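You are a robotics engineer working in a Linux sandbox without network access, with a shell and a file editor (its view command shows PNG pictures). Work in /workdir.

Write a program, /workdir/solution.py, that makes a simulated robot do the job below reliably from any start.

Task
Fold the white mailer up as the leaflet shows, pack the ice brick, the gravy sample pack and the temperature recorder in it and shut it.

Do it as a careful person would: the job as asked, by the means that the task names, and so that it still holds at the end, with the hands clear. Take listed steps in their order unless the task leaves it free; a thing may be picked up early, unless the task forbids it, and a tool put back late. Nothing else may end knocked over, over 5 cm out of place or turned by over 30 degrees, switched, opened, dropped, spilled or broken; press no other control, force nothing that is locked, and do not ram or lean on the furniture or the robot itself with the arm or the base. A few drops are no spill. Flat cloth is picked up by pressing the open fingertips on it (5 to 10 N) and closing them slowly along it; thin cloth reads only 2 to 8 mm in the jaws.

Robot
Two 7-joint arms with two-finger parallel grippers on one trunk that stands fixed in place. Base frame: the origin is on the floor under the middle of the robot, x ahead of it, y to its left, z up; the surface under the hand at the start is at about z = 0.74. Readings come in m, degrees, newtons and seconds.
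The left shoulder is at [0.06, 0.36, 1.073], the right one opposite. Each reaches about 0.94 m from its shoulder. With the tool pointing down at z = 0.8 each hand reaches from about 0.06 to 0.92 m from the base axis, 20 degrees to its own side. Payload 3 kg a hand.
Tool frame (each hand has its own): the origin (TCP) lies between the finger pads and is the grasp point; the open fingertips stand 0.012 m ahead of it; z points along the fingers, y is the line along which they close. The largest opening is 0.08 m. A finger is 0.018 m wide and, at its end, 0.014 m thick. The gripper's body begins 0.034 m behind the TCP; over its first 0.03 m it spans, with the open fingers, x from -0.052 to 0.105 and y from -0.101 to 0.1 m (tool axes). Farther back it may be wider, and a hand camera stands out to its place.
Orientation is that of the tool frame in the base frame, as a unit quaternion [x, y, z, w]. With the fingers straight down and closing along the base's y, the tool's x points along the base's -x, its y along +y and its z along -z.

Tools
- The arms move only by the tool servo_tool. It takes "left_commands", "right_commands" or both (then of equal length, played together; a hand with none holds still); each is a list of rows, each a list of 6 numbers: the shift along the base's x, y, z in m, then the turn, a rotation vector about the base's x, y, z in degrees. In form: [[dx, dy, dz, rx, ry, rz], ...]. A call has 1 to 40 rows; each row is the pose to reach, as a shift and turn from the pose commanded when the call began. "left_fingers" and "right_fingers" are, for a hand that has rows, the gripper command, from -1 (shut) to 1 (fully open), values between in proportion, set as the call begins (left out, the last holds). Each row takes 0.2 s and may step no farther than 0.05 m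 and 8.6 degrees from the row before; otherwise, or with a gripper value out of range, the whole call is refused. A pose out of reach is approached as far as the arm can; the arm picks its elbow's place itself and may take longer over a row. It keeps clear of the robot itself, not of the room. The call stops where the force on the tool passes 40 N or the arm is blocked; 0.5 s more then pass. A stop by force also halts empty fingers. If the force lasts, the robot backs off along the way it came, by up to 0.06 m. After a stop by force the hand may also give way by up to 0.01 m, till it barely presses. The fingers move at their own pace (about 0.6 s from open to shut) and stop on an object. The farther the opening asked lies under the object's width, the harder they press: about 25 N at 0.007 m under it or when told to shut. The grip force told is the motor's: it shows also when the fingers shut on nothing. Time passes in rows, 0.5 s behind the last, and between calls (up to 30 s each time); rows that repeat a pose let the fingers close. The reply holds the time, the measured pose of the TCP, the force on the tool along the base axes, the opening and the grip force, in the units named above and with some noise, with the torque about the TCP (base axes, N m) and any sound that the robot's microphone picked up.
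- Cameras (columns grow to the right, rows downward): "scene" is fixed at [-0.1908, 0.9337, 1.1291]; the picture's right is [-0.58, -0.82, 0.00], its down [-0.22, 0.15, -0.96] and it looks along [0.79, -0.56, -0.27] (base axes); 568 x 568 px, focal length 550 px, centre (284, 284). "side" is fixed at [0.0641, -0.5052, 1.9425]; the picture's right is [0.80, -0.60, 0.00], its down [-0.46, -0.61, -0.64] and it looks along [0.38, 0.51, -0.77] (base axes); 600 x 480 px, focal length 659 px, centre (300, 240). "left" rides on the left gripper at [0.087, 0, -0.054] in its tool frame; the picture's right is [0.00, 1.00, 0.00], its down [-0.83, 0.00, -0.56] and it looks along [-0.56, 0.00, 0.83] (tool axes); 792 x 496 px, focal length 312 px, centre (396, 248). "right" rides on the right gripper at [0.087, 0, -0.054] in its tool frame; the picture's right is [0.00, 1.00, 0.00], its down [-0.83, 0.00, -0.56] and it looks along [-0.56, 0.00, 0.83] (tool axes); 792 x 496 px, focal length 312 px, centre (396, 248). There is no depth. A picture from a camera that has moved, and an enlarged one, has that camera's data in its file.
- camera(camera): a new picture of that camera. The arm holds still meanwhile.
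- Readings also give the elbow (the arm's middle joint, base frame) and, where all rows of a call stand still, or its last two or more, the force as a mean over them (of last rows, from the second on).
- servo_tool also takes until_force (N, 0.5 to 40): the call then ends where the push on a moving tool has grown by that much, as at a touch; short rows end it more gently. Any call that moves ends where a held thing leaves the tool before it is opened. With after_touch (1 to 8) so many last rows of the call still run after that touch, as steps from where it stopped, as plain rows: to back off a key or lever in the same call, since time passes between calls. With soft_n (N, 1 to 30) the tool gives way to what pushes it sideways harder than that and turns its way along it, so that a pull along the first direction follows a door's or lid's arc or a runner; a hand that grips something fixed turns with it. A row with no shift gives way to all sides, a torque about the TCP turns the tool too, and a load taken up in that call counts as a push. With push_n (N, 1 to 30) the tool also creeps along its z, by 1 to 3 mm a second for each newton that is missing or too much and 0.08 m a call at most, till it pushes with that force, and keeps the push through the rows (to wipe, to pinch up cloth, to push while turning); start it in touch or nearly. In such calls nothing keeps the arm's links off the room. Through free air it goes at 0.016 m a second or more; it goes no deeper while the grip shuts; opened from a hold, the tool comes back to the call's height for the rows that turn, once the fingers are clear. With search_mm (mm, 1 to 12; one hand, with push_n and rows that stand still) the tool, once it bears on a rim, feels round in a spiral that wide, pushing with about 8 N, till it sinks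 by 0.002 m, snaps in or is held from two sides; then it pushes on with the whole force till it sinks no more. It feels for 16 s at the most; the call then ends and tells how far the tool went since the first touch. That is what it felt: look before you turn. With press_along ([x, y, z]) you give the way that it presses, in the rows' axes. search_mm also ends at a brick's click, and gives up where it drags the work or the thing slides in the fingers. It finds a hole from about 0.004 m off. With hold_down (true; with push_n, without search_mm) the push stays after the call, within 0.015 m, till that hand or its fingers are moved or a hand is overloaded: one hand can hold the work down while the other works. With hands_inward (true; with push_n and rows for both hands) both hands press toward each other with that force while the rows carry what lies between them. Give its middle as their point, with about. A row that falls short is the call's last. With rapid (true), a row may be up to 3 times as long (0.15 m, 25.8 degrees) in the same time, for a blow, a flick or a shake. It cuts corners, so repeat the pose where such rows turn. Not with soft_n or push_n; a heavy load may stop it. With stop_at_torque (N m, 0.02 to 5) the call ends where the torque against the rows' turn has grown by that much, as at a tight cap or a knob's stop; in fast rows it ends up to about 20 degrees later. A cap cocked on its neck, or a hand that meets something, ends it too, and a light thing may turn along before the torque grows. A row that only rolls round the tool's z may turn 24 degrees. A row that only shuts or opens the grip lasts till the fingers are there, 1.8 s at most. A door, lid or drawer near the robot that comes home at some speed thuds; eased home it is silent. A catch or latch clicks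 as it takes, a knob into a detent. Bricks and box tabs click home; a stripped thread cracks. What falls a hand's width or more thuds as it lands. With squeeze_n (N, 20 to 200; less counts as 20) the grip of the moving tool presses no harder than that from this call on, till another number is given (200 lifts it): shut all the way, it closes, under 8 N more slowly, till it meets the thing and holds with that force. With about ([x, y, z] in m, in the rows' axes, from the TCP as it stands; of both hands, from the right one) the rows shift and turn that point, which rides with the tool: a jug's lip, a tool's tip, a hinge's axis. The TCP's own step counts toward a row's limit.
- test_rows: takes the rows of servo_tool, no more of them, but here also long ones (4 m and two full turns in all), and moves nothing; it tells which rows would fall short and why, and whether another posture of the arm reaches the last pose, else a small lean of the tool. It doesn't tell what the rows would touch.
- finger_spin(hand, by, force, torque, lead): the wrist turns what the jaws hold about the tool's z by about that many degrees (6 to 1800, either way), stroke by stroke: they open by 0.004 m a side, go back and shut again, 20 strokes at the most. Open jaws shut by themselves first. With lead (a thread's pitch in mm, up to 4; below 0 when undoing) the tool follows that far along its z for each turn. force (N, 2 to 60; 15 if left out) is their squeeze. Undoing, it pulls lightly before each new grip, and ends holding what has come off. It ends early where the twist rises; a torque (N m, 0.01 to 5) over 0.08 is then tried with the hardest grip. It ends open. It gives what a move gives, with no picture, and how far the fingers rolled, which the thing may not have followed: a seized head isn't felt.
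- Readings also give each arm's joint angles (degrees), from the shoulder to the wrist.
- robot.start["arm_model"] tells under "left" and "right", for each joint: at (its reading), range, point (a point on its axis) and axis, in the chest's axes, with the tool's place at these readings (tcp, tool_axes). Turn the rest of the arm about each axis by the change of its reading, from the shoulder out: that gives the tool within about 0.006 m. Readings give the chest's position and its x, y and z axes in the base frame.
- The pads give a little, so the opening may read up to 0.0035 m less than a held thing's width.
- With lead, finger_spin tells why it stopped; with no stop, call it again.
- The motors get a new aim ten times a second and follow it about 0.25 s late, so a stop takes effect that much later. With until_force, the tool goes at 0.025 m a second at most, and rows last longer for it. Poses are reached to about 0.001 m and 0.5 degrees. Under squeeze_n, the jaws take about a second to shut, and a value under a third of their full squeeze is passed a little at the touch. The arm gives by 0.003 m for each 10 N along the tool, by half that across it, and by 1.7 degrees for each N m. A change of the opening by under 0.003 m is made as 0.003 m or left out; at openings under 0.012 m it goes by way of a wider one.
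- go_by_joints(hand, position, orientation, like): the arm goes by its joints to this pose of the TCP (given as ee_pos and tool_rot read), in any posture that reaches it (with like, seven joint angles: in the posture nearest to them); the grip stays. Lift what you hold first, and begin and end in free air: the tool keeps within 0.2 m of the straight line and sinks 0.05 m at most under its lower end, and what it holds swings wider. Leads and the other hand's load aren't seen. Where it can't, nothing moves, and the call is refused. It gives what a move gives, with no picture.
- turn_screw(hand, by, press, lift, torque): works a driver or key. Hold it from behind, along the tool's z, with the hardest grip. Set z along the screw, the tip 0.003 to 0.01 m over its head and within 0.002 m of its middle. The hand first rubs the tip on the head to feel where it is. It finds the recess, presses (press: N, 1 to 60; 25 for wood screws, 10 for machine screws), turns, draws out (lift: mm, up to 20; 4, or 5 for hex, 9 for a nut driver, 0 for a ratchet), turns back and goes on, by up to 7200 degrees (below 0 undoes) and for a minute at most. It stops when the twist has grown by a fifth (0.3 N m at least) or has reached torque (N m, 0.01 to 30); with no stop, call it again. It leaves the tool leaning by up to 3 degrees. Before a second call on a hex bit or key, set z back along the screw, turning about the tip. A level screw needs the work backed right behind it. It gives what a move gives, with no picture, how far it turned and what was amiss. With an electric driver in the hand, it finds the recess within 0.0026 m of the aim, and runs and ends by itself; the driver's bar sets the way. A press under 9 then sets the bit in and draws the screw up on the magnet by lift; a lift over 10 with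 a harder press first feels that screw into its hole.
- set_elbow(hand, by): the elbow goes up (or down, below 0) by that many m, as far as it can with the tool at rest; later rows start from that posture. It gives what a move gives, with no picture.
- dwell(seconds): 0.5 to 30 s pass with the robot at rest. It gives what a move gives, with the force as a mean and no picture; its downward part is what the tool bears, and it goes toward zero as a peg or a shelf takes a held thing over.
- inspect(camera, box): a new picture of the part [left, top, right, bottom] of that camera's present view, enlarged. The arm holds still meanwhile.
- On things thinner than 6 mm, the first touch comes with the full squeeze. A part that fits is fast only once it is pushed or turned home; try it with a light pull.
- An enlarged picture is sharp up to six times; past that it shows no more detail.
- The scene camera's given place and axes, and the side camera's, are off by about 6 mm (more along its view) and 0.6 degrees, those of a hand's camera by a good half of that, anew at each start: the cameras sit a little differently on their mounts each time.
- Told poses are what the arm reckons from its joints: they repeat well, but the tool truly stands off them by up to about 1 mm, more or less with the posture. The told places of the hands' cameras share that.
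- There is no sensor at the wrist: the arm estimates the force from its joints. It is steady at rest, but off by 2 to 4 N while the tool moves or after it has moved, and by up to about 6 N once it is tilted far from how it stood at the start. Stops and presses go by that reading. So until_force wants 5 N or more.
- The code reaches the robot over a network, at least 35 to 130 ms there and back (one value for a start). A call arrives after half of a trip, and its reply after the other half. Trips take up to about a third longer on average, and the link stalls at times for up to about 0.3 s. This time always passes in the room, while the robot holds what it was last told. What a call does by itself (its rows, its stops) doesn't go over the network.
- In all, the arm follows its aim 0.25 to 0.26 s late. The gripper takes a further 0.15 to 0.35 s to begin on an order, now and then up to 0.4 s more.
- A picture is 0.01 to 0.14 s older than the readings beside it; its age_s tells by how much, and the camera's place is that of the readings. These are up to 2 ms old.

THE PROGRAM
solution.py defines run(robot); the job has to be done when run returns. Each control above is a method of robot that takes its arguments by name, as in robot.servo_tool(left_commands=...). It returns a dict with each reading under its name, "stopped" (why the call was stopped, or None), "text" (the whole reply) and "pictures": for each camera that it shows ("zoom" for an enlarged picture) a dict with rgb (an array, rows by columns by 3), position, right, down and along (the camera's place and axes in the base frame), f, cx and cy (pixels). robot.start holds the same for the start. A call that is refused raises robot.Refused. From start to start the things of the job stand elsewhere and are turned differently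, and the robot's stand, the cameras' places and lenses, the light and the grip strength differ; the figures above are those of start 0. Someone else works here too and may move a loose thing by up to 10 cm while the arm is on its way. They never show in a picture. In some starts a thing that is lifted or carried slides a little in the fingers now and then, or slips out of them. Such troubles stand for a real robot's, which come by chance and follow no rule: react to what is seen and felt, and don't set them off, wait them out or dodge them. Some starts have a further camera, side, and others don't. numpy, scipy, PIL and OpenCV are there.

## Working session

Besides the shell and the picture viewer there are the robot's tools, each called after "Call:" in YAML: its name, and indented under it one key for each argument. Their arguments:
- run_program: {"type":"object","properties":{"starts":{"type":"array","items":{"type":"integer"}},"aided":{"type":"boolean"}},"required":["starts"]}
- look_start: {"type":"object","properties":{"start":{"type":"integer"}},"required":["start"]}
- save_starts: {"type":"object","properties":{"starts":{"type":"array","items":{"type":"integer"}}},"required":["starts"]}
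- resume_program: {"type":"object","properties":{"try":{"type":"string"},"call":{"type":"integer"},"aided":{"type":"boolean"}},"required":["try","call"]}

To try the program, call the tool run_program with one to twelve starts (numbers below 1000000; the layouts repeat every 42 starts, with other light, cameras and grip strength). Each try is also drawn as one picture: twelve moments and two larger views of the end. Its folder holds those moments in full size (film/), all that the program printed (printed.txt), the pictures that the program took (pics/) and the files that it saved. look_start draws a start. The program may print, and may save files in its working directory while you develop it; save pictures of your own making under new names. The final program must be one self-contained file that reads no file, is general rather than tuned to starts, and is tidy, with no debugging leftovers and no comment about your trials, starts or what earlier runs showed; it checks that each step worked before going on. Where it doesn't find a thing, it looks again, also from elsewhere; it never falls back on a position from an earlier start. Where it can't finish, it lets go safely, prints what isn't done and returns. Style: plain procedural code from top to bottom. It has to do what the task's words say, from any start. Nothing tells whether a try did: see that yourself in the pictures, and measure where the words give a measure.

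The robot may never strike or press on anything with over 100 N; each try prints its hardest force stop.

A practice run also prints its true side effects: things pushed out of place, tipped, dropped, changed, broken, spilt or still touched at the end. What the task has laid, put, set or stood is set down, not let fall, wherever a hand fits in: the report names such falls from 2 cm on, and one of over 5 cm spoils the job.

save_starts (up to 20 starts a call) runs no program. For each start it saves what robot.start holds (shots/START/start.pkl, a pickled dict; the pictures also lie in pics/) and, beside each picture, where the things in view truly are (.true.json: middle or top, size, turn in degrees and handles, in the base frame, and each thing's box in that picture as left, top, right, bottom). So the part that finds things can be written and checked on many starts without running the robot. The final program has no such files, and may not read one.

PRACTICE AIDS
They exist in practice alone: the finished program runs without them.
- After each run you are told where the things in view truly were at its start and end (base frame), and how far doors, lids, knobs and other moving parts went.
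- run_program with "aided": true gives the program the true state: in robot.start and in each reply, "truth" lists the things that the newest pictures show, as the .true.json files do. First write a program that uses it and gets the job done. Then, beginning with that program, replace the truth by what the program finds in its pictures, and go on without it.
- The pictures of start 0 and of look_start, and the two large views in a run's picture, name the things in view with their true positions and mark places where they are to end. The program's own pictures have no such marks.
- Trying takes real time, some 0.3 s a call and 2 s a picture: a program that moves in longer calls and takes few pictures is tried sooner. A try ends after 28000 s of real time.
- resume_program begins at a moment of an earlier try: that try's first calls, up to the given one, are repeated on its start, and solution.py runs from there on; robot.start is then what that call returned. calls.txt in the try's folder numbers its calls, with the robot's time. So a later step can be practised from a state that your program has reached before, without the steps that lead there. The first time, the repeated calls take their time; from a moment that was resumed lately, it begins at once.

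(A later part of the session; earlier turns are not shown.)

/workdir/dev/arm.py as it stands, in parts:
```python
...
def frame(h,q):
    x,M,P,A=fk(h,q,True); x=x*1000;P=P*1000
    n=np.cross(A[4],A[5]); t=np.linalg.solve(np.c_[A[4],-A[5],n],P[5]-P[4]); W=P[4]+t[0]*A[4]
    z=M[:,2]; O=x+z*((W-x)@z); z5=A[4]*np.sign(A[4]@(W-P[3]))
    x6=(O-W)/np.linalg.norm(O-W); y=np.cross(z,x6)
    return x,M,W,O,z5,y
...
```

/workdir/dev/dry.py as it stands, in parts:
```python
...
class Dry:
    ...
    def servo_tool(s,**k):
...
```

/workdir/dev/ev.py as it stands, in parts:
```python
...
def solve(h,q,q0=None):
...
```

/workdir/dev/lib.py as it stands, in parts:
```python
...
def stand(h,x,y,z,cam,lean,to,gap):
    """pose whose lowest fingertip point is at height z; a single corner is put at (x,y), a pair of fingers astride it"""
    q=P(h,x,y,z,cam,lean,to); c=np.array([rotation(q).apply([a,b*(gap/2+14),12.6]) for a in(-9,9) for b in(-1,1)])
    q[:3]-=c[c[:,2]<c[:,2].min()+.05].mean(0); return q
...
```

Create /workdir/dev/sol.py:
```python
"""Folds the white mailer, packs the ice brick, the gravy sample and the recorder in it and shuts it.

Lengths are in mm and angles in degrees. The mailer's frame has its origin on the table under the middle of
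its floor, X toward the lid and Y to the left; its place is [x, y, turn] in the base frame. A hand's pose is
[x, y, z, yaw, tilt about x, tilt about y] in the base frame. Card springs back by about 40 %, so each
crease is folded well past the angle that it is to keep and held there for a while.
"""
import re
from types import SimpleNamespace

import cv2
import numpy as np
from scipy.ndimage import map_coordinates
from scipy.optimize import least_squares
from scipy.spatial.transform import Rotation


def V(*values):
    return np.array(values, float)


LEFT, RIGHT = HANDS = ('left', 'right')
SIGN = {LEFT: 1, RIGHT: -1}
OTHER = {LEFT: RIGHT, RIGHT: LEFT}
SHOULDER = {LEFT: V(60, 360), RIGHT: V(60, -360)}
DOWN = Rotation.from_quat([0, 1, 0, 0])
TABLE = 740.0
TIP = 12.6                  # from the TCP to the fingertips
HOME = {hand: V(470, 420 * k, TABLE + 300, -90 * k, 0, 0) for hand, k in SIGN.items()}
OVERVIEWS = (V(420, -120, TABLE + 400, 0, 0, 0), V(470, -260, TABLE + 380, 20, 0, 0), V(560, -60, TABLE + 380, 0, 0, 0))

HALF_CARD = 1.5
HALF_FLOOR = 58.9           # from the middle of the floor to the creases of the front and the back wall
SIDE_CREASE = 98.3
WALL = 69.0                 # height of the walls
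LID = 114.8

# Where the arms reach the mailer well for each part of the work.
CREASE_PLACE = V(520, 160, -50)
PUSH_PLACE = V(525, 140, -65)
SIDE_PLACE = {RIGHT: V(530, 135, 0), LEFT: V(545, -30, 0)}
PACK_PLACE = V(545, 80, 0)

# Each item's size, and its place in the mailer: X, Y and the height that it lies on.
ICE, GRAVY, RECORDER = 'ice brick', 'gravy sample pack', 'temperature recorder'
SIZE = {ICE: V(104, 52, 17), GRAVY: V(85, 52, 17), RECORDER: V(72, 36, 16)}
BERTH = {ICE: V(4, 28, 3), GRAVY: V(3, -28, 3), RECORDER: V(3, 0, 20)}

S = SimpleNamespace()       # what the program knows of the robot and the work


class Setback(Exception):
    """A step went wrong and may be tried again."""


class Failure(Exception):
    """The job cannot be finished."""


# ---------------------------------------------------------------- the blank

def blank_panels():
    """For each panel: its parent, a point on its crease, the crease's axis, its range and its flat outline."""
    def box(x0, x1, y0, y1):
        return [(x0, y0), (x1, y0), (x1, y1), (x0, y1)]

    ear = [(62, 95), (126, 95), (124, 125), (110, 150), (66, 150), (62, 146)]
    wing = [(131, 87), (236, 87), (216, 147), (178, 147), (155, 129), (141, 114), (133, 100)]
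    tuck = [(242.7, -83.5), (288, -83.5), (300, -78), (305, -66), (305, 66), (300, 78), (288, 83.5), (242.7, 83.5)]
    panels = {
        'floor': (None, None, None, None, box(-58.9, 58.9, -98.3, 98.3)),
        'front': ('floor', (-58.9, 0), (0, 1), (0, 105), box(-127.7, -58.9, -95, 95)),
        'back': ('floor', (58.9, 0), (0, -1), (0, 110), box(58.9, 127.9, -95, 95)),
        'lid': ('back', (127.9, 0), (0, -1), (-5, 95), box(127.9, 242.7, -87, 87)),
        'tuck': ('lid', (242.7, 0), (0, -1), (0, 110), tuck)}
    for side, k in SIGN.items():
        for name, parent, y, limits, outline in (
                ('outer', 'floor', 98.3, (0, 90), box(-60.5, 60.5, 98.3, 167.3)),
                ('top', f'{side} outer', 167.3, (0, 95), box(-56.5, 56.5, 167.3, 173.8)),
                ('inner', f'{side} top', 173.8, (0, 95), [(-56.5, 173.8), (56.5, 173.8), (54, 242), (-54, 242)]),
                ('back ear', 'back', 95, (-50, 120), ear),
                ('front ear', 'front', 95, (-20, 120), [(-x, y) for x, y in ear[::-1]]),
                ('wing', 'lid', 87, (0, 125), wing)):
            panels[f'{side} {name}'] = (parent, (0, y * k), (k, 0), limits, [(x, y * k) for x, y in outline[::k]])
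    return panels


PANELS = blank_panels()
INDEX = {name: i for i, name in enumerate(PANELS)}


def blank_map():
    """The flat blank as a picture of panel numbers, two pixels to the mm."""
    flat = np.full((1300, 1300), -1, np.int32)
    for name, (*_, outline) in PANELS.items():
        cv2.fillPoly(flat, [np.round(2 * np.array(outline) + 650).astype(np.int32)], INDEX[name])
    return flat


FLAT = blank_map()


def panel_at(xy):
    column, row = np.moveaxis(np.clip(np.round(2 * xy + 650), 0, 1299).astype(int), -1, 0)
    return FLAT[row, column]


def blank_rim():
    """Points along the edges of all panels: the panel, the point, the way along the edge, and whether it is cut."""
    rows = []
    for name, (*_, outline) in PANELS.items():
        corners = np.array(outline, float)
        for a, b in zip(corners, np.roll(corners, -1, 0)):
            length = np.linalg.norm(b - a)
            count = max(1, round(length / 6))
            rows += [(INDEX[name], *(a + (b - a) * (i + 0.5) / count), *((b - a) / length)) for i in range(count)]
    rows = np.array(rows)
    outward = rows[:, [4, 3]] * [1, -1]
    return SimpleNamespace(panel=rows[:, 0].astype(int), point=rows[:, 1:3], along=rows[:, 3:5], outward=outward,
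                           cut=panel_at(rows[:, 1:3] + 0.9 * outward) < 0)


RIM = blank_rim()


def unit(angle):
    return V(np.cos(np.radians(angle)), np.sin(np.radians(angle)))


def turned(xy, angle):
    c, s = unit(angle)
    return np.asarray(xy, float) @ [[c, s], [-s, c]]


def wrap(angle, middle=0.0):
    return (angle - middle + 180) % 360 - 180 + middle


def panel_frames(place, folds):
    """The rotations and origins that take each panel from the flat blank to the base frame."""
    turns = Rotation.from_rotvec([(0, 0, place[2])] + [V(*PANELS[n][2], 0) * folds[n] for n in list(PANELS)[1:]],
                                 degrees=True).as_matrix()
    axes, origins = [turns[0]], [V(place[0], place[1], TABLE + HALF_CARD)]
    for turn, (parent, point, *_) in zip(turns[1:], list(PANELS.values())[1:]):
        crease, i = V(*point, 0), INDEX[parent]
        axes.append(axes[i] @ turn)
        origins.append(origins[i] + axes[i] @ (crease - turn @ crease))
    return np.array(axes), np.array(origins)


def rim_points(place, folds):
    """The rim's points in the base frame, with the axes of their panels."""
    axes, origins = (a[RIM.panel] for a in panel_frames(place, folds))
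    return origins + np.einsum('nij,nj->ni', axes[:, :, :2], RIM.point), axes


def expect(**folds):
    """Notes the angles that these creases should now have; the next look measures them."""
    for name, angle in folds.items():
        S.folds[name] = angle
        S.unsure.add(name)


# ---------------------------------------------------------------- poses

def rotation(q):
    return Rotation.from_rotvec([q[4], q[5], 0], degrees=True) * Rotation.from_euler('z', q[3], degrees=True) * DOWN


def as_pose(position, orientation, near_yaw):
    turn = orientation * DOWN.inv()
    up = turn.apply([0, 0, 1])
    sine = np.hypot(up[0], up[1])
    tilt = V(-up[1], up[0], 0) / max(sine, 1e-9) * np.degrees(np.arctan2(sine, up[2]))
    yaw = (Rotation.from_rotvec(tilt, degrees=True).inv() * turn).as_rotvec(degrees=True)[2]
    return V(*position, wrap(yaw, near_yaw), *tilt[:2])


def offset(x, y, z=0.0):
    """A shift along the mailer's axes, to be added to a pose."""
    return V(*turned((x, y), S.place[2]), z, 0, 0, 0)


def spot(x, y, z):
    return V(*S.place[:2], TABLE) + offset(x, y, z)[:3]


def in_mailer(point):
    return turned(point[:2] - S.place[:2], -S.place[2])


def pose(hand, x, y, z, camera, lean=0.0, toward=0.0, at=(0, 0, 0)):
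    """The pose that has the tool's point `at` on (x, y, z) of the mailer's frame.

    Upright, the hand has its camera toward the direction `camera`; then its wrist leans to the direction `toward`.
    """
    q = V(*spot(x, y, z), wrap(S.place[2] + camera + 180, -60 * SIGN[hand]), *(lean * unit(S.place[2] + toward + 90)))
    q[:3] -= rotation(q).apply(at)
    return q


def level(hand, toward, lean, x=0.0, y=0.0, z=0.0):
    """A nearly level hand with its camera on top, its wrist toward a direction and its fingertips on (x, y, z)."""
    return pose(hand, x, y, z, toward + 180, lean, toward, (0, 0, TIP))


def touching(q, panel, x, y, folds, gap=0.0, off=0.0):
    """Pose q, shifted till its fingertips touch the outer face of a panel at the point (x, y) of the flat blank."""
    axes, origin = (a[INDEX[panel]] for a in panel_frames(S.place, {**S.folds, **folds}))
    normal = -axes[:, 2]
    corners = rotation(q).apply([(a, b * (gap / 2 + 14), TIP) for a in (-9, 9) for b in (-1, 1)])
    middle = corners.mean(0)
    stand_off = HALF_CARD + off - ((corners - middle) @ normal).min()
    return V(*(origin + axes @ V(x, y, 0) - middle + normal * stand_off), *q[3:])


def swung(q, centre, turn):
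    """Pose q, turned about a point by a rotation vector given in the mailer's axes."""
    turn = Rotation.from_rotvec(offset(*turn)[:3], degrees=True)
    return as_pose(centre + turn.apply(q[:3] - centre), turn * rotation(q), q[3])


# ---------------------------------------------------------------- moving

def measured(hand):
    return as_pose(1000 * np.array(S.reply[f'{hand}_ee_pos']), Rotation.from_quat(S.reply[f'{hand}_tool_rot']),
                   S.pose[hand][3])


def opening(hand):
    return 1000 * S.reply[f'{hand}_finger_gap']


def force(hand):
    return np.array(S.reply[f'{hand}_contact_force'], float)


def note(reply):
    S.reply = reply
    S.clicks += sum(line.count('click') for line in reply['text'].split('\n') if line.startswith('heard'))


def dwell(seconds):
    note(S.robot.dwell(seconds=seconds))


def rows_for(hand, poses):
    start = S.pose[hand]
    back = rotation(start).inv()
    return [[float(v) for v in (*((q - start)[:3] / 1000), *(rotation(q) * back).as_rotvec(degrees=True))] for q in poses]


def in_steps(ways, step, turn):
    """Splits the hands' ways, which are played together, into steps of at most that length and turn."""
    steps = {hand: [S.pose[hand]] for hand in ways}
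    for i in range(max(map(len, ways.values()))):
        legs = {hand: (steps[hand][-1], way[min(i, len(way) - 1)]) for hand, way in ways.items()}
        count = max(max(np.linalg.norm((b - a)[:3]) / step, np.linalg.norm((b - a)[3:]) / turn) for a, b in legs.values())
        for hand, (a, b) in legs.items():
            steps[hand] += list(np.linspace(a, b, max(1, int(np.ceil(count - 1e-6))) + 1)[1:])
    return {hand: poses[1:] for hand, poses in steps.items()}


def move(ways, gaps=None, step=40.0, turn=8.0, rest=0, **options):
    """Takes the hands through their lists of poses. Returns False where a touch that was asked for ended the move."""
    steps = {hand: poses + poses[-1:] * rest for hand, poses in in_steps(ways, step, turn).items()}
    fingers = {f'{hand}_fingers': gap / 40 - 1 for hand, gap in (gaps or {}).items() if gap is not None}
    while any(steps.values()):
        rows = {f'{hand}_commands': rows_for(hand, poses[:40]) for hand, poses in steps.items()}
        note(S.robot.servo_tool(**rows, **fingers, **options))
        stopped = S.reply['stopped']
        if stopped:
            for hand in HANDS if 'limit' in stopped else steps:
                S.pose[hand] = measured(hand)
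            if 'held thing' in stopped:
                row = int(re.search(r'row (\d+)', stopped)[1])
                steps = in_steps({hand: poses[row - 1:] for hand, poses in steps.items()}, step, turn)
                continue
            if 'until_force' in options and 'limit' not in stopped:
                return False
            raise Setback(stopped)
        for hand, poses in steps.items():
            S.pose[hand], steps[hand] = poses[:40][-1], poses[40:]
        for hand in steps:
            if f'{hand} hand out of reach' in S.reply['text']:
                miss, S.pose[hand] = measured(hand) - S.pose[hand], measured(hand)
                if np.linalg.norm(miss[:3]) > 6 or np.linalg.norm(miss[3:]) > 5:
                    raise Setback(f'the {hand} hand cannot get there')
                steps = in_steps(steps, step, turn) if steps[hand] else steps
    return True


def go(hand, way, gap=None, **options):
    return move({hand: np.atleast_2d(way)}, {hand: gap}, **options)


def jaws(hand, gap):
    go(hand, S.pose[hand], gap, rest=4)


def raised(q, height):
    return V(q[0], q[1], max(q[2], TABLE + height), *q[3:])


def travel(hand, q, gap=None, height=150.0, **options):
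    """Goes up to a safe height, across, and down onto q, the last part slowly."""
    height = max(height, S.pose[hand][2] - TABLE, q[2] - TABLE)
    near = raised(q, min(height, q[2] - TABLE + 25))
    way = [raised(S.pose[hand], height), raised(q, height)] + [near + (q - near) * t for t in (0, 0.4, 0.7, 0.9, 1)]
    go(hand, way, gap, **options)


def visit(hand, q, gap=None):
    """Rises, then goes straight to a pose in free air."""
    go(hand, [raised(S.pose[hand], q[2] - TABLE), q], gap, rest=1)


def can_reach(hand, poses):
    way = [raised(poses[0], 200), *poses]
    return 'fall short' not in S.robot.test_rows(**{f'{hand}_commands': rows_for(hand, way)})['text']


def press(hand, x, y, camera, lean, toward, newtons, preload=0.0, height=150.0):
    """Holds the card down at (x, y) with the open fingertips, pushing it toward the front by the preload only."""
    def standing(z):
        q = pose(hand, x, y, z, camera, lean, toward)
        corners = rotation(q).apply([(a, b, TIP) for a in (-9, 9) for b in (-54, 54)])
        q[:3] -= corners[corners[:, 2] < corners[:, 2].min() + 0.05].mean(0)
        return q

    travel(hand, standing(11), 80, height, rest=2)
    idle = force(hand)
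    S.job[hand] = 'press'
    go(hand, standing(1.5), step=2)
    # A pressing arm also pushes away from its shoulder: slant the press against that, then trim what is left.
    outward = S.pose[hand][:2] - SHOULDER[hand]
    wanted = preload * unit(S.place[2] + 180)
    slant = (wanted - 0.25 * newtons * outward / np.linalg.norm(outward)) / 26
    go(hand, S.pose[hand], rest=7, push_n=newtons, press_along=[*map(float, slant), -1])
    trim = (wanted + (force(hand) - idle)[:2]) / 3
    go(hand, S.pose[hand] + V(*trim, 0, 0, 0, 0), step=0.7, rest=4, push_n=newtons, hold_down=True, press_along=[0, 0, -1])
    S.pose[hand] = measured(hand)


def unpress(hand):
    go(hand, [S.pose[hand] + offset(0, 0, z) for z in (12, 30)], step=5, rest=2)
    S.pose[hand] = measured(hand)
    S.job[hand] = None


def withdraw():
    """Lets go of everything, backs both hands away along their fingers and takes them home."""
    for hand in sorted(HANDS, key=lambda h: S.job[h] is not None):
        for _ in range(3):
            try:
                if S.job[hand] in SIZE:
                    set_down(hand)
                elif S.job[hand] == 'press':
                    unpress(hand)
                elif S.job[hand] == 'front':
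                    release_front(hand)
                elif S.job[hand] == 'side':
                    release_side(hand)
                else:
                    jaws(hand, 40 if 1.5 < opening(hand) < 40 else None)
                    back = rotation(S.pose[hand]).apply([0, 0, -1]) * np.clip(TABLE + 290 - S.pose[hand][2], 0, 90)
                    go(hand, S.pose[hand] + V(*back, 0, 0, 0), step=15)
                visit(hand, HOME[hand])
                break
            except Setback:
                S.job[hand] = None


# ---------------------------------------------------------------- pictures

def camera_frame(view):
    """The place and the axes of a picture's camera, corrected by how it was found to sit on its mount."""
    mount = S.mount[view.hand]
    return view.position + mount[:3] @ view.axes, Rotation.from_rotvec(mount[3:], degrees=True).as_matrix() @ view.axes


def project(view, points):
    eye, axes = camera_frame(view)
    local = (points - eye) @ axes.T
    return view.centre + view.focal * local[..., :2] / np.maximum(local[..., 2:], 1.0)


def rays(view, pixels):
    return np.c_[(pixels - view.centre) / view.focal, np.ones(len(pixels))] @ camera_frame(view)[1]


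def on_level(view, pixels, height):
    """Where the rays through these pixels meet the level at a height over the table."""
    eye, directions = camera_frame(view)[0], rays(view, pixels)
    return eye[:2] + directions[:, :2] * (TABLE + height - eye[2]) / np.minimum(directions[:, 2:], -1e-3)


def sample(image, pixels, outside=np.nan):
    return map_coordinates(image, [pixels[..., 1], pixels[..., 0]], order=1, cval=outside)


def table_grid(xs, ys):
    return np.stack(np.meshgrid(xs, ys, [TABLE], indexing='ij'), -1)[:, :, 0]


def robot_mask(view):
    """The part of a picture that the camera's own fingers and the other arm may hide."""
    eye, axes = camera_frame(view)
    mask = np.zeros(view.rgb.shape[:2], np.uint8)
    for hand in HANDS:
        q, half = measured(hand), opening(hand) / 2
        balls = [(0, k * (half + y), z, r) for k in (-1, 1) for y, z, r in ((7, 4, 14), (10, -9, 14), (16, -22, 16), (22, -34, 18))]
        if hand != view.hand:
            balls += [(0, y, z, 34) for y in range(-80, 81, 32) for z in (-56, -85)] + [(87, 0, -54, 24), (-42, 0, -62, 24)]
            balls += [(0, 0, z, 65) for z in (-140, -190, -240)]
        centres = q[:3] + rotation(q).apply(np.array(balls, float)[:, :3])
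        radii = [ball[3] for ball in balls]
        if hand != view.hand:
            centres = np.r_[centres, np.linspace(centres[-1], 1000 * np.array(S.reply[f'{hand}_elbow']), 8)]
            radii += [80] * 8
        for centre, radius in zip(centres, radii):
            depth = (centre - eye) @ axes[2]
            if depth > radius:
                size = view.focal * radius * np.sqrt(np.linalg.norm(centre - eye) / depth) / depth
                cv2.circle(mask, tuple(int(v) for v in project(view, centre)), int(size), 1, -1)
    return mask > 0


def take_picture(hand):
    """A picture of a hand's camera, with `white`: how much bluer than the brown table each pixel is."""
    picture = S.robot.camera(camera=hand)['pictures'][hand]
    view = SimpleNamespace(hand=hand, rgb=picture['rgb'].astype(np.float32), position=1000 * np.array(picture['position']),
                           axes=np.array([picture['right'], picture['down'], picture['along']], float),
                           focal=picture['f'], centre=V(picture['cx'], picture['cy']) - 0.5)
    view.hidden = robot_mask(view)
    if hand not in S.brown:
        pixels = project(view, table_grid(range(410, 880, 8), range(-270, 600, 8))).reshape(-1, 2)
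        colours = np.stack([sample(np.where(view.hidden, np.nan, view.rgb[..., c]), pixels) for c in range(3)], 1)
        colours = colours[~np.isnan(colours[:, 0])]
        blueness = colours[:, 2] / (colours[:, 0] + 1)
        S.brown[hand] = np.median(colours[np.abs(blueness - np.percentile(blueness, 20)) < 0.05], 0)
    red, _, blue = S.brown[hand]
    view.white = cv2.GaussianBlur(view.rgb[..., 2] - view.rgb[..., 0] * blue / red, (0, 0), 0.7) / red
    view.white[view.hidden] = np.nan
    return view


# ---------------------------------------------------------------- finding the mailer

def edge_pixels(view, place, folds):
    """Where the rim of the faces that are turned to the camera lies in a picture, and the way out of each face."""
    eye = camera_frame(view)[0]
    points, axes = rim_points(place, folds)
    facing = np.sign(((eye - points) * axes[:, :, 2]).sum(1))[:, None]
    points = points + HALF_CARD * facing * axes[:, :, 2]
    pixels = project(view, points)
    along = project(view, points + np.einsum('nij,nj->ni', axes[:, :, :2], RIM.along)) - pixels
    normals = along[:, ::-1] * [-1, 1] * facing / (np.linalg.norm(along, axis=1, keepdims=True) + 1e-9)
    return points, np.einsum('nij,nj->ni', axes[:, :, :2], RIM.outward), pixels, normals


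def first_hits(view, pixels, place, folds):
    """The panel that each pixel shows (-1 for none) and how deep it lies."""
    axes, origins = panel_frames(place, folds)
    eye = np.einsum('pij,pi->pj', axes, camera_frame(view)[0] - origins)[:, None]
    directions = rays(view, pixels) @ axes
    depths = (HALF_CARD * np.sign(eye[..., 2]) - eye[..., 2]) / (directions[..., 2] + 1e-12)
    hit = panel_at(eye[..., :2] + depths[..., None] * directions[..., :2]) == np.arange(len(axes))[:, None]
    depths = np.where(hit & (depths > 0), depths, np.inf)
    return np.where(np.isfinite(depths.min(0)), depths.argmin(0), -1), depths.min(0)


def visible_edges(view, place, folds):
    """The rim points at which white card should border on the table or on its own dark cut edge."""
    points, outward, pixels, normals = edge_pixels(view, place, folds)
    inside, depth_inside = first_hits(view, pixels - 1.5 * normals, place, folds)
    beyond, depth_beyond = first_hits(view, pixels + 3 * normals, place, folds)
    sight = camera_frame(view)[0] - points
    cut_width = 2 * HALF_CARD * view.focal * (sight * outward).sum(1) / (sight ** 2).sum(1)
    dark_cut = RIM.cut & (cut_width > 1.2) & (depth_beyond > depth_inside + 6)
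    chosen = np.flatnonzero((inside == RIM.panel) & ((beyond < 0) | dark_cut))
    return chosen, pixels[chosen], normals[chosen]


def edge_strengths(view, place, folds):
    """For each rim point that should show as an edge, how clearly it does, from 0 to 1."""
    _, pixels, normals = visible_edges(view, place, folds)
    inside, near, far = (sample(view.white, pixels + d * normals) for d in (-2, 1.2, 2.5))
    contrast = inside - np.minimum(near, far)
    return np.clip(contrast[~np.isnan(contrast)] / 0.12, 0, 1)


def search_place(view, place, folds, reach, swing, step):
    """The place, within that reach and swing of the given one, at which the mailer's outline fits best."""
    points, outward, *_ = edge_pixels(view, place, folds)
    chosen = np.flatnonzero(first_hits(view, project(view, points + (step + 2) * outward), place, folds)[0] < 0)
    chosen = chosen[::len(chosen) // 120 + 1]
    pairs = np.array([points[chosen] + k * 0.8 * step * outward[chosen] for k in (-1, 1)]) - V(*place[:2], 0)
    shifts = table_grid(*[np.arange(-reach, reach + 1, step)] * 2).reshape(-1, 3) + V(*place[:2], -TABLE)
    white = np.clip(view.white, 0, 0.25)
    best = (-np.inf, place)
    for turn in np.arange(-swing, swing + 0.1, step / 3):
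        spun = np.concatenate([turned(pairs[..., :2], turn), pairs[..., 2:]], -1)
        inside, beyond = sample(white, project(view, spun[:, None] + shifts[:, None]))
        scores = np.nansum(inside - beyond, 1)
        if scores.max() > best[0]:
            best = (scores.max(), V(*shifts[scores.argmax(), :2], place[2] + turn))
    return best[1]


def search_fold(view, place, folds, name):
    """The angle of one crease that fits a picture best; where it does not show, the expected one."""
    low, high = PANELS[name][3]
    angles = np.r_[folds[name], np.arange(low, high + 0.1, 1 if name in ('back', 'lid') else 2.5)]
    scores = [(edge_strengths(view, place, {**folds, name: a}) - 0.45).sum() - 0.03 * abs(a - folds[name]) for a in angles]
    return angles[np.argmax(scores)]


def match_edges(view, place, folds, reach):
    """Pairs rim points with the nearest fall from white to dark in a picture."""
    chosen, pixels, normals = visible_edges(view, place, folds)
    steps = np.arange(-reach - 1, reach + 1.1, 0.5)
    profiles = sample(view.white, pixels[:, None] + steps[:, None] * normals[:, None])
    falls, steps = profiles[:, :-2] - profiles[:, 2:], steps[1:-1]
    peaks = 1 + np.argmax(np.nan_to_num(falls * np.exp(-0.5 * (steps / reach) ** 2))[:, 1:-1], 1)
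    before, at, after = (falls[np.arange(len(peaks)), peaks + i] for i in (-1, 0, 1))
    good = (at > 0.025) & (at >= before) & (at > after) & ~np.isnan(profiles.sum(1))
    shifts = steps[peaks][good] + 0.25 * (before - after)[good] / (before - 2 * at + after)[good]
    return chosen[good], pixels[good] + shifts[:, None] * normals[good], normals[good]


def edge_errors(view, place, folds, matches):
    chosen, found, normals = matches
    return ((edge_pixels(view, place, folds)[2][chosen] - found) * normals).sum(1)


def refine(view, place, folds, names):
    """Fits the mailer's place and the angles of the named creases to the edges in a picture."""
    start = values = V(*place, *(folds[name] for name in names))

    def state(x):
        return x[:3], {**folds, **dict(zip(names, x[3:]))}

    for reach in (7, 4, 2.5):
        matches = match_edges(view, *state(values), reach)
        values = least_squares(lambda x: np.r_[edge_errors(view, *state(x), matches), (x - start) / 6], values,
                               loss='cauchy', f_scale=reach / 4, max_nfev=8).x
    return state(values)


def agreement(view, place, folds):
    strengths = edge_strengths(view, place, folds)
    return strengths.sum() / max(len(strengths), 60)


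def fit_mailer(view, reach=130, swing=35):
    """Finds the mailer in a picture, near where it was or else farther off. Returns whether it was found."""
    names = [name for name in PANELS if name in S.unsure]
    for wide in (False, True):
        place, folds = S.place, dict(S.folds)
        if wide:
            place = search_place(view, place, folds, reach, swing, 13)
            place = search_place(view, place, folds, 16, 5, 4)
        for _ in range(2):
            for name in names:
                folds[name] = search_fold(view, place, folds, name)
            place, folds = refine(view, place, folds, names)
        if agreement(view, place, folds) > 0.7:
            S.place, S.folds, S.unsure = place, folds, set()
            return True
    return False


def above(hand):
    """A lookout over the mailer, on the hand's own side of it."""
    turn = np.clip(S.place[2], -65, 0) if hand == RIGHT else 0
    x, y = S.place[:2] + turned((10, 175 * SIGN[hand]), turn)
    return V(min(x, S.leaflet[0] - 140), y, TABLE + 300, turn - 90 * SIGN[hand], 0, 0)


def beside(hand):
    """A lookout beside the mailer for a hand that works level."""
    return pose(hand, 0, 262 * SIGN[hand], 190, -90 * SIGN[hand], 76, 90 * SIGN[hand])


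def look(hand, lookout=None):
    """Measures the mailer's place and its unsure creases, if need be from further lookouts. Returns the picture."""
    high = above(hand) + V(0, 40 * SIGN[hand], 90, 0, 0, 0)
    for q in (above(hand) if lookout is None else lookout, high, high + V(-130, -60 * SIGN[hand], 0, 60 * SIGN[hand], 0, 0)):
        visit(hand, q, 80)
        view = take_picture(hand)
        if fit_mailer(view):
            if S.job[OTHER[hand]] == 'front':
                update_grip(OTHER[hand])
            return view
    raise Setback('the mailer is not to be made out')


def calibrate(views):
    """Finds how the hand cameras sit on their mounts, from several pictures of the flat blank."""
    def errors(x, matches):
        S.place, S.mount = x[:3], {LEFT: x[3:9], RIGHT: x[9:]}
        edges = [edge_errors(view, S.place, S.folds, m) for view, m in zip(views, matches)]
        return np.concatenate(edges + [x[3:] / np.tile([3, 3, 3, 0.35, 0.35, 0.35], 2)])

    values = V(*S.place, *S.mount[LEFT], *S.mount[RIGHT])
    for reach in (10, 5, 2.5, 2.5):
        matches = [match_edges(view, S.place, S.folds, reach) for view in views]
        values = least_squares(errors, values, args=(matches,), loss='cauchy', f_scale=reach / 4, max_nfev=12).x
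        errors(values, matches)
    return min(agreement(view, S.place, S.folds) for view in views) > 0.8


# ---------------------------------------------------------------- finding the items and the table

def item_colours(view, name):
    """The pixels of an item's telling colour, and all pixels that may belong to it."""
    red, green, blue = np.moveaxis(np.log((cv2.GaussianBlur(view.rgb, (0, 0), 0.8) + 8) / (S.brown[view.hand] + 8)), -1, 0)
    if name == ICE:
        telling = whole = (blue - red > 1.1) & (blue - green > 0.5)
    elif name == GRAVY:
        telling = (green - red > 0.65) & (blue - green < 0.4)
        whole = (blue - red > 0.25) & ~((blue - red > 0.8) & (blue - green > 0.5))
    else:
        telling = whole = (red - blue > 0.4) & (red - green > 0.12)
    return telling & ~view.hidden, whole & ~view.hidden


def fit_outline(view, pixels, size):
    """Fits a block that lies on the table to a patch. Returns its [x, y, yaw] and the misfit in mm."""
    hull = cv2.convexHull(pixels.astype(np.float32))[:, 0]
    middle, sides, angle = cv2.minAreaRect(on_level(view, hull, size[2] / 2).astype(np.float32))
    directions = np.array([unit(a) for a in range(0, 360, 10)]).T
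    corners = np.array([(x, y, z) for x in (-0.5, 0.5) for y in (-0.5, 0.5) for z in (0, 1)]) * (size - [2, 2, 0])

    def errors(x):
        block = np.c_[x[:2] + turned(corners[:, :2], x[2]), TABLE + corners[:, 2]]
        return (project(view, block) @ directions).max(0) - (hull @ directions).max(0)

    fit = least_squares(errors, V(*middle, angle + 90 * (sides[0] < sides[1])))
    distance = np.linalg.norm(V(*fit.x[:2], TABLE) - view.position)
    return fit.x, np.sqrt(np.mean(fit.fun ** 2)) * distance / view.focal


def fit_item(view, name):
    """Where an item lies on the table in a picture, or None."""
    telling, whole = item_colours(view, name)
    rows, columns = np.nonzero(whole)
    pixels = np.c_[columns, rows].astype(float)
    if name == GRAVY:
        for shift in ((0, 0), (3, 3), (-3, 3), (3, -3), (-3, -3)):
            pixels = pixels[first_hits(view, pixels + shift, S.place, S.folds)[0] < 0]
        whole = np.zeros_like(whole)
        whole[pixels[:, 1].astype(int), pixels[:, 0].astype(int)] = True
    whole = cv2.morphologyEx(cv2.morphologyEx(whole.astype(np.uint8), cv2.MORPH_CLOSE, np.ones((3, 3))),
                             cv2.MORPH_OPEN, np.ones((3, 3)))
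    labels = cv2.connectedComponents(whole)[1]
    counts = np.bincount(labels[telling], minlength=2)
    best, least = None, 4.5
    for label in 1 + np.argsort(-counts[1:])[:8]:
        if counts[label] >= 8:
            item, misfit = fit_outline(view, np.argwhere(labels == label)[:, ::-1], SIZE[name])
            if misfit < least and 200 < item[0] < 1000 and abs(item[1]) < 550:
                best, least = item, misfit
    return best


def find_item(name, first=None):
    """Looks for an item from a first pose, then from higher up, then over the whole table."""
    lookouts = [] if first is None else [first, raised(first, 300)]
    for q in lookouts + list(OVERVIEWS):
        go(RIGHT, [raised(S.pose[RIGHT], q[2] - TABLE), raised(q, S.pose[RIGHT][2] - TABLE), q], 80, rest=1)
        item = fit_item(take_picture(RIGHT), name)
        if item is not None:
            S.items[name] = item
            return q is first
    raise Failure(f'the {name} is not to be found')


def measure_table(view):
    """Finds the table's front and right edges and the near corner of the leaflet's stand."""
    xs, ys = np.arange(200, 900, 4), np.arange(-560, 560, 4)
    pixels = project(view, table_grid(xs, ys))
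    white = sample(view.white, pixels)
    brown = np.abs(white) < 0.11
    S.table_corner = V(xs[np.argmax(brown[:, (ys > -270) & (ys < -60)].mean(1) > 0.6)],
                       ys[np.argmax(brown[(xs > 420) & (xs < 700)].mean(0) > 0.6)])
    card = first_hits(view, pixels.reshape(-1, 2), S.place, S.folds)[0].reshape(white.shape) >= 0
    foreign = (white > 0.15) & ~cv2.dilate(card.astype(np.uint8), np.ones((7, 7))).astype(bool) & (xs[:, None] > 560) & (ys > 150)
    rows, columns = np.nonzero(cv2.morphologyEx(foreign.astype(np.uint8), cv2.MORPH_OPEN, np.ones((4, 4))))
    S.leaflet = V(xs[rows.min()], ys[columns.min()]) - 8 if len(rows) else V(xs[-1], ys[-1])


def survey():
    """Finds the blank, the items, the table's edges and the leaflet, and calibrates the cameras on the blank."""
    for overview in OVERVIEWS:
        move({LEFT: [HOME[LEFT]], RIGHT: [overview]}, {LEFT: 80, RIGHT: 80}, rest=1)
        views = [take_picture(RIGHT)]
        if fit_mailer(views[0], 210, 180):
            break
    else:
        raise Setback('the mailer is not to be found')
    S.place[2] = wrap(S.place[2])
    measure_table(views[0])
    for hand in (LEFT, RIGHT):
        near = V(max(S.place[0] - 110, 400), S.place[1] + 50 * SIGN[hand], TABLE + 300, 0, 0, 0)
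        for q in (near, above(hand)):
            visit(hand, q)
            views.append(take_picture(hand))
        if hand == LEFT:
            visit(hand, HOME[hand])
        else:
            break
        visit(RIGHT, S.pose[RIGHT])
    if not calibrate(views):
        raise Setback('the pictures of the blank disagree')
    for name in SIZE:
        S.items[name] = fit_item(views[0], name)
        if S.items[name] is None:
            find_item(name)
    return True


# ---------------------------------------------------------------- handling the items

def item_corners(name, item):
    return item[:2] + turned([(x, y) for x in (-0.5, 0.5) for y in (-0.5, 0.5)] * SIZE[name][:2], item[2])


def grasp_pose(name):
    """The fingers astride an item's upper half; near the end of the arm's reach the wrist leans to the shoulder."""
    x, y, yaw = S.items[name]
    inward = SHOULDER[RIGHT] - (x, y)
    lean = np.clip((np.linalg.norm(inward) - 770) / 4, 0, 25) * V(-inward[1], inward[0]) / np.linalg.norm(inward)
    q = V(x, y, TABLE + SIZE[name][2] - 9 + 0.35 * np.linalg.norm(lean), wrap(2 * yaw, 60) / 2, *lean)
    q[:3] -= rotation(q).apply([0, 0, TIP])
    return q


def check_held(name):
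    if abs(opening(RIGHT) - SIZE[name][1]) > 5:
        S.job[RIGHT] = None
        raise Setback(f'the {name} is not in the fingers')


def pick(name):
    """Takes an item across its width and lifts it just over the others."""
    for _ in range(4):
        hover = grasp_pose(name) + V(0, 0, 75, 0, 0, 0)
        if find_item(name, hover) and np.linalg.norm(grasp_pose(name)[:2] - hover[:2]) < 20:
            break
    q = grasp_pose(name)
    go(RIGHT, q + V(0, 0, 22, 0, 0, 0), step=20)
    if not go(RIGHT, q, step=4, until_force=12):
        raise Setback(f'the fingers met something over the {name}')
    jaws(RIGHT, SIZE[name][1] - 8)
    S.job[RIGHT] = name
    check_held(name)
    go(RIGHT, q + V(0, 0, 28, 0, 0, 0), step=12)
    check_held(name)


def set_down(hand):
    """Lowers the held item till it stands, and lets go of it."""
    over_mailer = (np.abs(in_mailer(S.pose[hand])) < (130, 200)).all()
    lowest = 39 if over_mailer else SIZE[S.job[hand]][2] - 9 + TIP
    q = V(*S.pose[hand][:2], TABLE + lowest, *S.pose[hand][3:])
    go(hand, q, step=4, until_force=7)
    jaws(hand, min(SIZE[S.job[hand]][1] + 12, 80))
    S.job[hand] = None
    go(hand, S.pose[hand] + V(0, 0, 70, 0, 0, 0), step=20)


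def work_edge():
    """The y up to which the blank and the hands sweep the table."""
    places = route(S.place, off_leaflet(CREASE_PLACE)) + route(off_leaflet(CREASE_PLACE), push_place())
    return min(-205, min(rim_points(place, S.folds)[0][:, 1].min() for place in places) - 15)


def in_the_way(name, edge):
    return item_corners(name, S.items[name])[:, 1].max() > edge or grasp_pose(name)[4:].any()


def move_aside(name, edge):
    """Lays an item, lengthwise, on a free spot near the table's right edge."""
    y = max(S.table_corner[1] + 40, edge - 45)
    xs = np.arange(max(S.table_corner[0] + 75, 380), 790, 10)
    room = [min(np.linalg.norm(item[:2] - (x, y)) for other, item in S.items.items() if other != name) for x in xs]
    x = xs[np.argmax(np.minimum(room, 135) - 0.01 * xs)]
    pick(name)
    # The item rolls upright between the pads, but keeps the hand's lean about the line along which they close.
    pitch = turned(S.pose[RIGHT][4:], -S.pose[RIGHT][3])[1]
    q = V(x, y, S.pose[RIGHT][2], 0, 0, pitch)
    go(RIGHT, q, step=30)
    S.items[name] = V(x, y, 0)
    check_held(name)
    set_down(RIGHT)


def clear_table():
    edge = work_edge()
    visit(LEFT, HOME[LEFT])
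    for name in sorted(SIZE, key=lambda n: S.items[n][1]):
        if name not in S.aside and in_the_way(name, edge):
            move_aside(name, edge)
            S.aside.add(name)
    return True


def pack(name):
    """Brings an item over the right wall and lowers it along the lid, as deep as the hand goes in."""
    x, y, _ = BERTH[name]
    release_front(LEFT, RIGHT)
    visit(LEFT, HOME[LEFT])
    if grasp_pose(name)[4:].any():
        move_aside(name, -205)
    pick(name)
    go(RIGHT, pose(RIGHT, -20, -290, S.pose[RIGHT][2] - TABLE, 180), step=30)
    check_held(name)
    go(RIGHT, [pose(RIGHT, -20, -275, 112, 180), pose(RIGHT, -20, y, 112, 180)], step=30)
    check_held(name)
    go(RIGHT, [pose(RIGHT, x - 6, y, 112, 180), pose(RIGHT, x, y, 106, 180)], step=8)
    depth = max(39, BERTH[name][2] + SIZE[name][2] - 9 + TIP + 1)
    if go(RIGHT, pose(RIGHT, x, y, depth, 180), step=5, until_force=8) and name == ICE:
        go(RIGHT, pose(RIGHT, x + 4, y, depth, 180), step=1.5, rest=1)      # leaves room for the tuck flap
    jaws(RIGHT, SIZE[name][1] + 9)
    S.job[RIGHT] = None
    go(RIGHT, [S.pose[RIGHT] + offset(-5, 0, 5), raised(S.pose[RIGHT] + offset(-15, 0), 130)], step=20)
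    go(RIGHT, pose(RIGHT, -20, -275, 150, 180))


def is_packed(name):
    """Whether the item's colour shows inside the walls, and none of it over them."""
    view = look(RIGHT, pose(RIGHT, -15, -20, 290, -90))
    rows, columns = np.nonzero(item_colours(view, name)[0])
    points = np.abs(turned(on_level(view, np.c_[columns, rows], BERTH[name][2] + SIZE[name][2]) - S.place[:2], -S.place[2]))
    inside, near = (points < (62, 92)).all(1).sum(), (points < (90, 110)).all(1).sum()
    return inside > 150 and inside > 0.9 * near


# ---------------------------------------------------------------- holding and moving the mailer

def front_grip(hand, fold=88.0, flip=0.0, lift=0.7, push=0.0):
    """The pose of the hand that pinches the front wall, with that wall folded and the floor flipped up about the back crease."""
    dx, y, height, twist = S.grip
    direction = 180 - flip - fold
    x, z = V(HALF_FLOOR, HALF_CARD) + (2 * HALF_FLOOR - push) * unit(180 - flip) + height * unit(direction)
    return pose(hand, x + dx, y, z + lift, 90 * SIGN[hand] + twist, 90 - direction, 0)


def update_grip(hand):
    """Notes how the mailer, as last seen, sits in the hand."""
    miss = S.pose[hand] - front_grip(hand)
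    S.grip = S.grip + V(*turned(miss[:2], -S.place[2]), 0, wrap(miss[3]))


def pinches_card(hand):
    return 1.2 < opening(hand) < 5


def pinch_front(hand):
    """Takes the front wall near the hand's own end of it, from the other hand if that has it, and stands it upright."""
    other, k = OTHER[hand], SIGN[hand]
    taking_over = S.job[other] == 'front'
    if not taking_over:
        look(hand)
        visit(other, HOME[other])
    y = next((y for y in (70, 30, -40) if np.linalg.norm(spot(-75, y * k, 0)[:2] - SHOULDER[hand]) > 300), -70)
    grip, S.grip = S.grip, V(0, y * k, 54, 0)
    fold = 88 if taking_over else np.clip(S.folds['front'] + 16, 60, 88)
    q = front_grip(hand, fold, lift=0)
    over = q + V(*rotation(q).apply([0, 0, -45]), 0, 0, 0)
    if taking_over:
        go(hand, raised(over, 200) + offset(-20, 90 * k))
    travel(hand, over, 40 if taking_over else 80, 130 if taking_over else 170)
    go(hand, q, step=12)
    jaws(hand, 0)
    if not pinches_card(hand):
        S.grip = grip
        raise Setback('the fingers missed the front wall')
    S.job[hand] = 'front'
    if taking_over:
        release_front(other)
        visit(other, HOME[other])
    go(hand, front_grip(hand, lift=0), step=4)
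    go(hand, front_grip(hand, lift=-2), step=0.7, rest=3)
    S.grip[2] = measured(hand)[2] - TABLE - HALF_CARD
    go(hand, front_grip(hand))
    S.folds['front'] = 88


def release_front(*hands):
    for hand in hands:
        if S.job[hand] == 'front':
            S.job[hand] = None
            if S.job[OTHER[hand]] != 'front':
                expect(front=88 if S.locked else 62)
            jaws(hand, 40 if S.locked or S.job[OTHER[hand]] else 80)
            go(hand, S.pose[hand] + offset(0, 0, 110), step=25)


def off_leaflet(place, more=()):
    """The place, shifted as far as the mailer and some more points of its frame need to clear the leaflet's stand."""
    points = np.r_[rim_points(place, S.folds)[0][:, :2], place[:2] + turned(np.reshape(more, (-1, 2)), place[2])]
    return place - V(1, 1, 0) * max((points - S.leaflet).min(1).max() + 20, 0)


def push_place():
    return off_leaflet(PUSH_PLACE, [(0, 330), (100, 250), (-100, 250)])


def route(start, goal):
    count = int(max(abs(goal[2] - start[2]) / 6, np.linalg.norm(goal[:2] - start[:2]) / 25)) + 2
    return [off_leaflet(place) for place in np.linspace(start, goal, count)]


def carry(hand, goal):
    """Drags the mailer to a place by its front wall, which is lifted a little."""
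    way = [front_grip(hand, lift=8)]
    for place in route(S.place, goal):
        S.place = place
        way.append(front_grip(hand, lift=8))
    expect(back=S.folds['back'])
    go(hand, way, step=25, turn=6)
    go(hand, front_grip(hand), step=4)


def hold_front(hand, goal):
    """Has a hand pinch the front wall at its own end, with the mailer at the goal."""
    other = OTHER[hand]
    for _ in range(6):
        if S.job[hand] != 'front':
            pinch_front(hand)
        if np.linalg.norm(S.place[:2] - goal[:2]) > 12 or abs(S.place[2] - goal[2]) > 3:
            visit(other, HOME[other])
            carry(hand, goal)
        if pinches_card(hand):
            look(other)
        if not pinches_card(hand) or abs(S.grip[1] - 70 * SIGN[hand]) > 12 or abs(S.grip[0]) > 5:
            release_front(hand)
        elif np.linalg.norm(S.place[:2] - goal[:2]) <= 12 and abs(S.place[2] - goal[2]) <= 3:
            return
    raise Setback('the mailer does not stay in the fingers')


def hold_side(hand):
    """Has a hand pinch its side wall near the front."""
    if S.job[hand] != 'side':
        def grip(z, out):
            return pose(hand, -44, (95 + out) * SIGN[hand], z, 180)

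        release_side(OTHER[hand])
        look(hand)
        go(hand, grip(300, 120))
        go(hand, [grip(130, 120), grip(100, 18)], 60)
        go(hand, [grip(56, 18), grip(56, 0)], step=12)
        jaws(hand, 0)
        S.job[hand] = 'side'
        if not 7 < opening(hand) < 12:
            raise Setback('the fingers missed the side wall')


def release_side(hand):
    if S.job[hand] == 'side':
        S.job[hand], k = None, SIGN[hand]
        jaws(hand, 60)
        go(hand, [S.pose[hand] + offset(x, y * k, z) for x, y, z in ((0, 18, 0), (0, 18, 45), (-40, 60, 60), (-40, 170, 110))], step=25)
        visit(hand, above(hand))


# ---------------------------------------------------------------- front and back wall

def front_edge(hand, fold, depth, lean, over, y=0.0, radial=True):
    """The fingertips' inner edge that deep under the front wall's edge, and pushed `over` past it toward the crease."""
    c, s = unit(fold)
    r, z = V(68.8 * c + HALF_CARD * s, HALF_CARD + 68.8 * s - HALF_CARD * c) - over * (V(c, s) if radial else V(1, 0))
    r, z = V(r, z) - depth * V(np.sin(np.radians(lean)), 1)
    # A slight lean to the side lets a single corner slide on the table.
    return pose(hand, -HALF_FLOOR - r, y, z + 0.7, 180, np.hypot(lean, 1.2), 180 + np.degrees(np.arctan2(1.2, lean)), (-9, 0, TIP))


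def front_face(hand, fold, lean, y):
    c, s = unit(fold)
    return pose(hand, -HALF_FLOOR - 55.8 * c - HALF_CARD * s, y, HALF_CARD + 55.8 * s - HALF_CARD * c, 180, lean, 180, (-9, 0, TIP))


def plan_front():
    """Chooses the hand that lifts the front wall and its lean, and the X, camera side and lean of the hand that holds."""
    back_hand = (RIGHT, 25, (38, 180, 38))
    fore_hand = (RIGHT, 30, (28, 0, 21))
    left_hand = (LEFT, 15, (28, 0, 21))
    plans = ([left_hand, back_hand] if S.place[2] < -38 else [back_hand, fore_hand, left_hand] if S.place[2] < 50
             else [fore_hand, back_hand, left_hand])
    for worker, lean, (x, camera, holder_lean) in plans:
        holder = OTHER[worker]
        if (worker, camera) not in S.out_of_reach and can_reach(holder, [pose(holder, x, 0, 15, camera, holder_lean, 0)]) \
                and can_reach(worker, [front_edge(worker, 0, 0, 1.2, -7), front_face(worker, 110, lean, 0)]):
            return worker, lean, (x, camera, holder_lean)
    return plans[0]


def raise_front():
    """One hand holds the floor down. The other starts the front wall by friction, then gets under it and folds it over."""
    look(RIGHT)
    worker, most, (x, camera, holder_lean) = plan_front()
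    holder = OTHER[worker]
    visit(worker, HOME[worker])
    go(holder, pose(holder, x + 60, 0, 300, camera, holder_lean, 0))
    press(holder, x, 0, camera, holder_lean, 0, 29, preload=7)
    held = S.place
    start = S.folds['front']
    go(worker, raised(front_edge(worker, 0, 0, 1.2, -40), 300))
    go(worker, raised(front_edge(worker, 0, 0, 1.2, -40), 170), 80, rest=1)
    if not fit_mailer(take_picture(worker)) or np.linalg.norm(S.place[:2] - held[:2]) > 10:
        raise Setback('the mailer has moved')
    expect(front=62)
    if start < 8:
        start = 6
        travel(worker, front_edge(worker, 0, -5, 1.2, -7), 40)
        go(worker, front_edge(worker, 0, 0.3, 1.2, -7), step=1.2)
        go(worker, front_edge(worker, 0, 0.3, 1.2, 5.5), step=1.5)
        go(worker, [front_edge(worker, a, 0.3 + 0.02 * a, 1.2, 5.5 + 0.02 * a)
                    for a in (1.2, 2.5, 4, 6.5, 9, 12, 15, 18, 21, 24, 27)], rest=5)
        go(worker, front_edge(worker, 26, 0.7, 1.2, -20), step=4)
    else:
        travel(worker, front_edge(worker, start, -5, 1.2, -20), 40)
    y = 48 * SIGN[worker] if camera == 180 else 0      # passes the holding hand's camera

    def lean(fold):
        return 1.2 + most * np.interp(fold, (start, 70, 110), (0, 0.7, 1))

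    go(worker, [front_edge(worker, max(start, 15), 0, 1.2, -20, y)], step=15)
    go(worker, [front_edge(worker, start, 1.7, 1.2, -9, y), front_edge(worker, start, 5.7, 1.2, -6, y)], step=3)
    way = [front_edge(worker, start, 5.7, 1.2, over, y, False) for over in np.linspace(-5, 4, 6)]
    way += [front_edge(worker, a, np.interp(a, (40, 70), (5.7, 13)), lean(a), np.interp(a, (40, 70), (4, 0)), y, False)
            for a in np.linspace(start, 70, 17)]
    go(worker, way + [front_face(worker, a, lean(a), y) for a in range(75, 111, 5)], rest=2)
    dwell(6)
    go(worker, [front_face(worker, a, lean(a), y) for a in range(110, 60, -10)])
    go(worker, S.pose[worker] + offset(-30, 0, 25), step=15)
    visit(worker, HOME[worker])
    unpress(holder)
    visit(holder, HOME[holder])


def front_is_up():
    look(RIGHT)
    return S.folds['front'] > 45


def crease_back():
    """With the lid held down, flips the floor up by its front wall; laid back, the floor raises the back wall."""
    def flipped(flip):
        return front_grip(LEFT, np.interp(flip, (0, 15, 30, 45, 60, 75, 90, 100), (102, 97, 85, 70, 55, 38, 23, 15)), flip, 0,
                          np.interp(flip, (0, 15, 45, 90), (0, 1.5, 2, 1.5)))

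    hold_front(LEFT, off_leaflet(CREASE_PLACE))
    press(RIGHT, 225, 0, -50, 22, -50, 26, preload=2)
    expect(back=58, lid=0)
    flips = np.linspace(0, 100, 21)
    try:
        go(LEFT, [front_grip(LEFT, fold) for fold in (93, 98, 102)] + [flipped(a) for a in flips], step=10, turn=5, rest=2)
        dwell(6)
    finally:
        flip = min(flips, key=lambda a: np.linalg.norm((flipped(a) - S.pose[LEFT])[:3]))
        go(LEFT, [flipped(a) for a in np.arange(flip, min(flip, 65) - 1, -5)], step=15, rest=2)
        unpress(RIGHT)
        go(RIGHT, [S.pose[RIGHT] + offset(80, -60, 40), HOME[RIGHT]])
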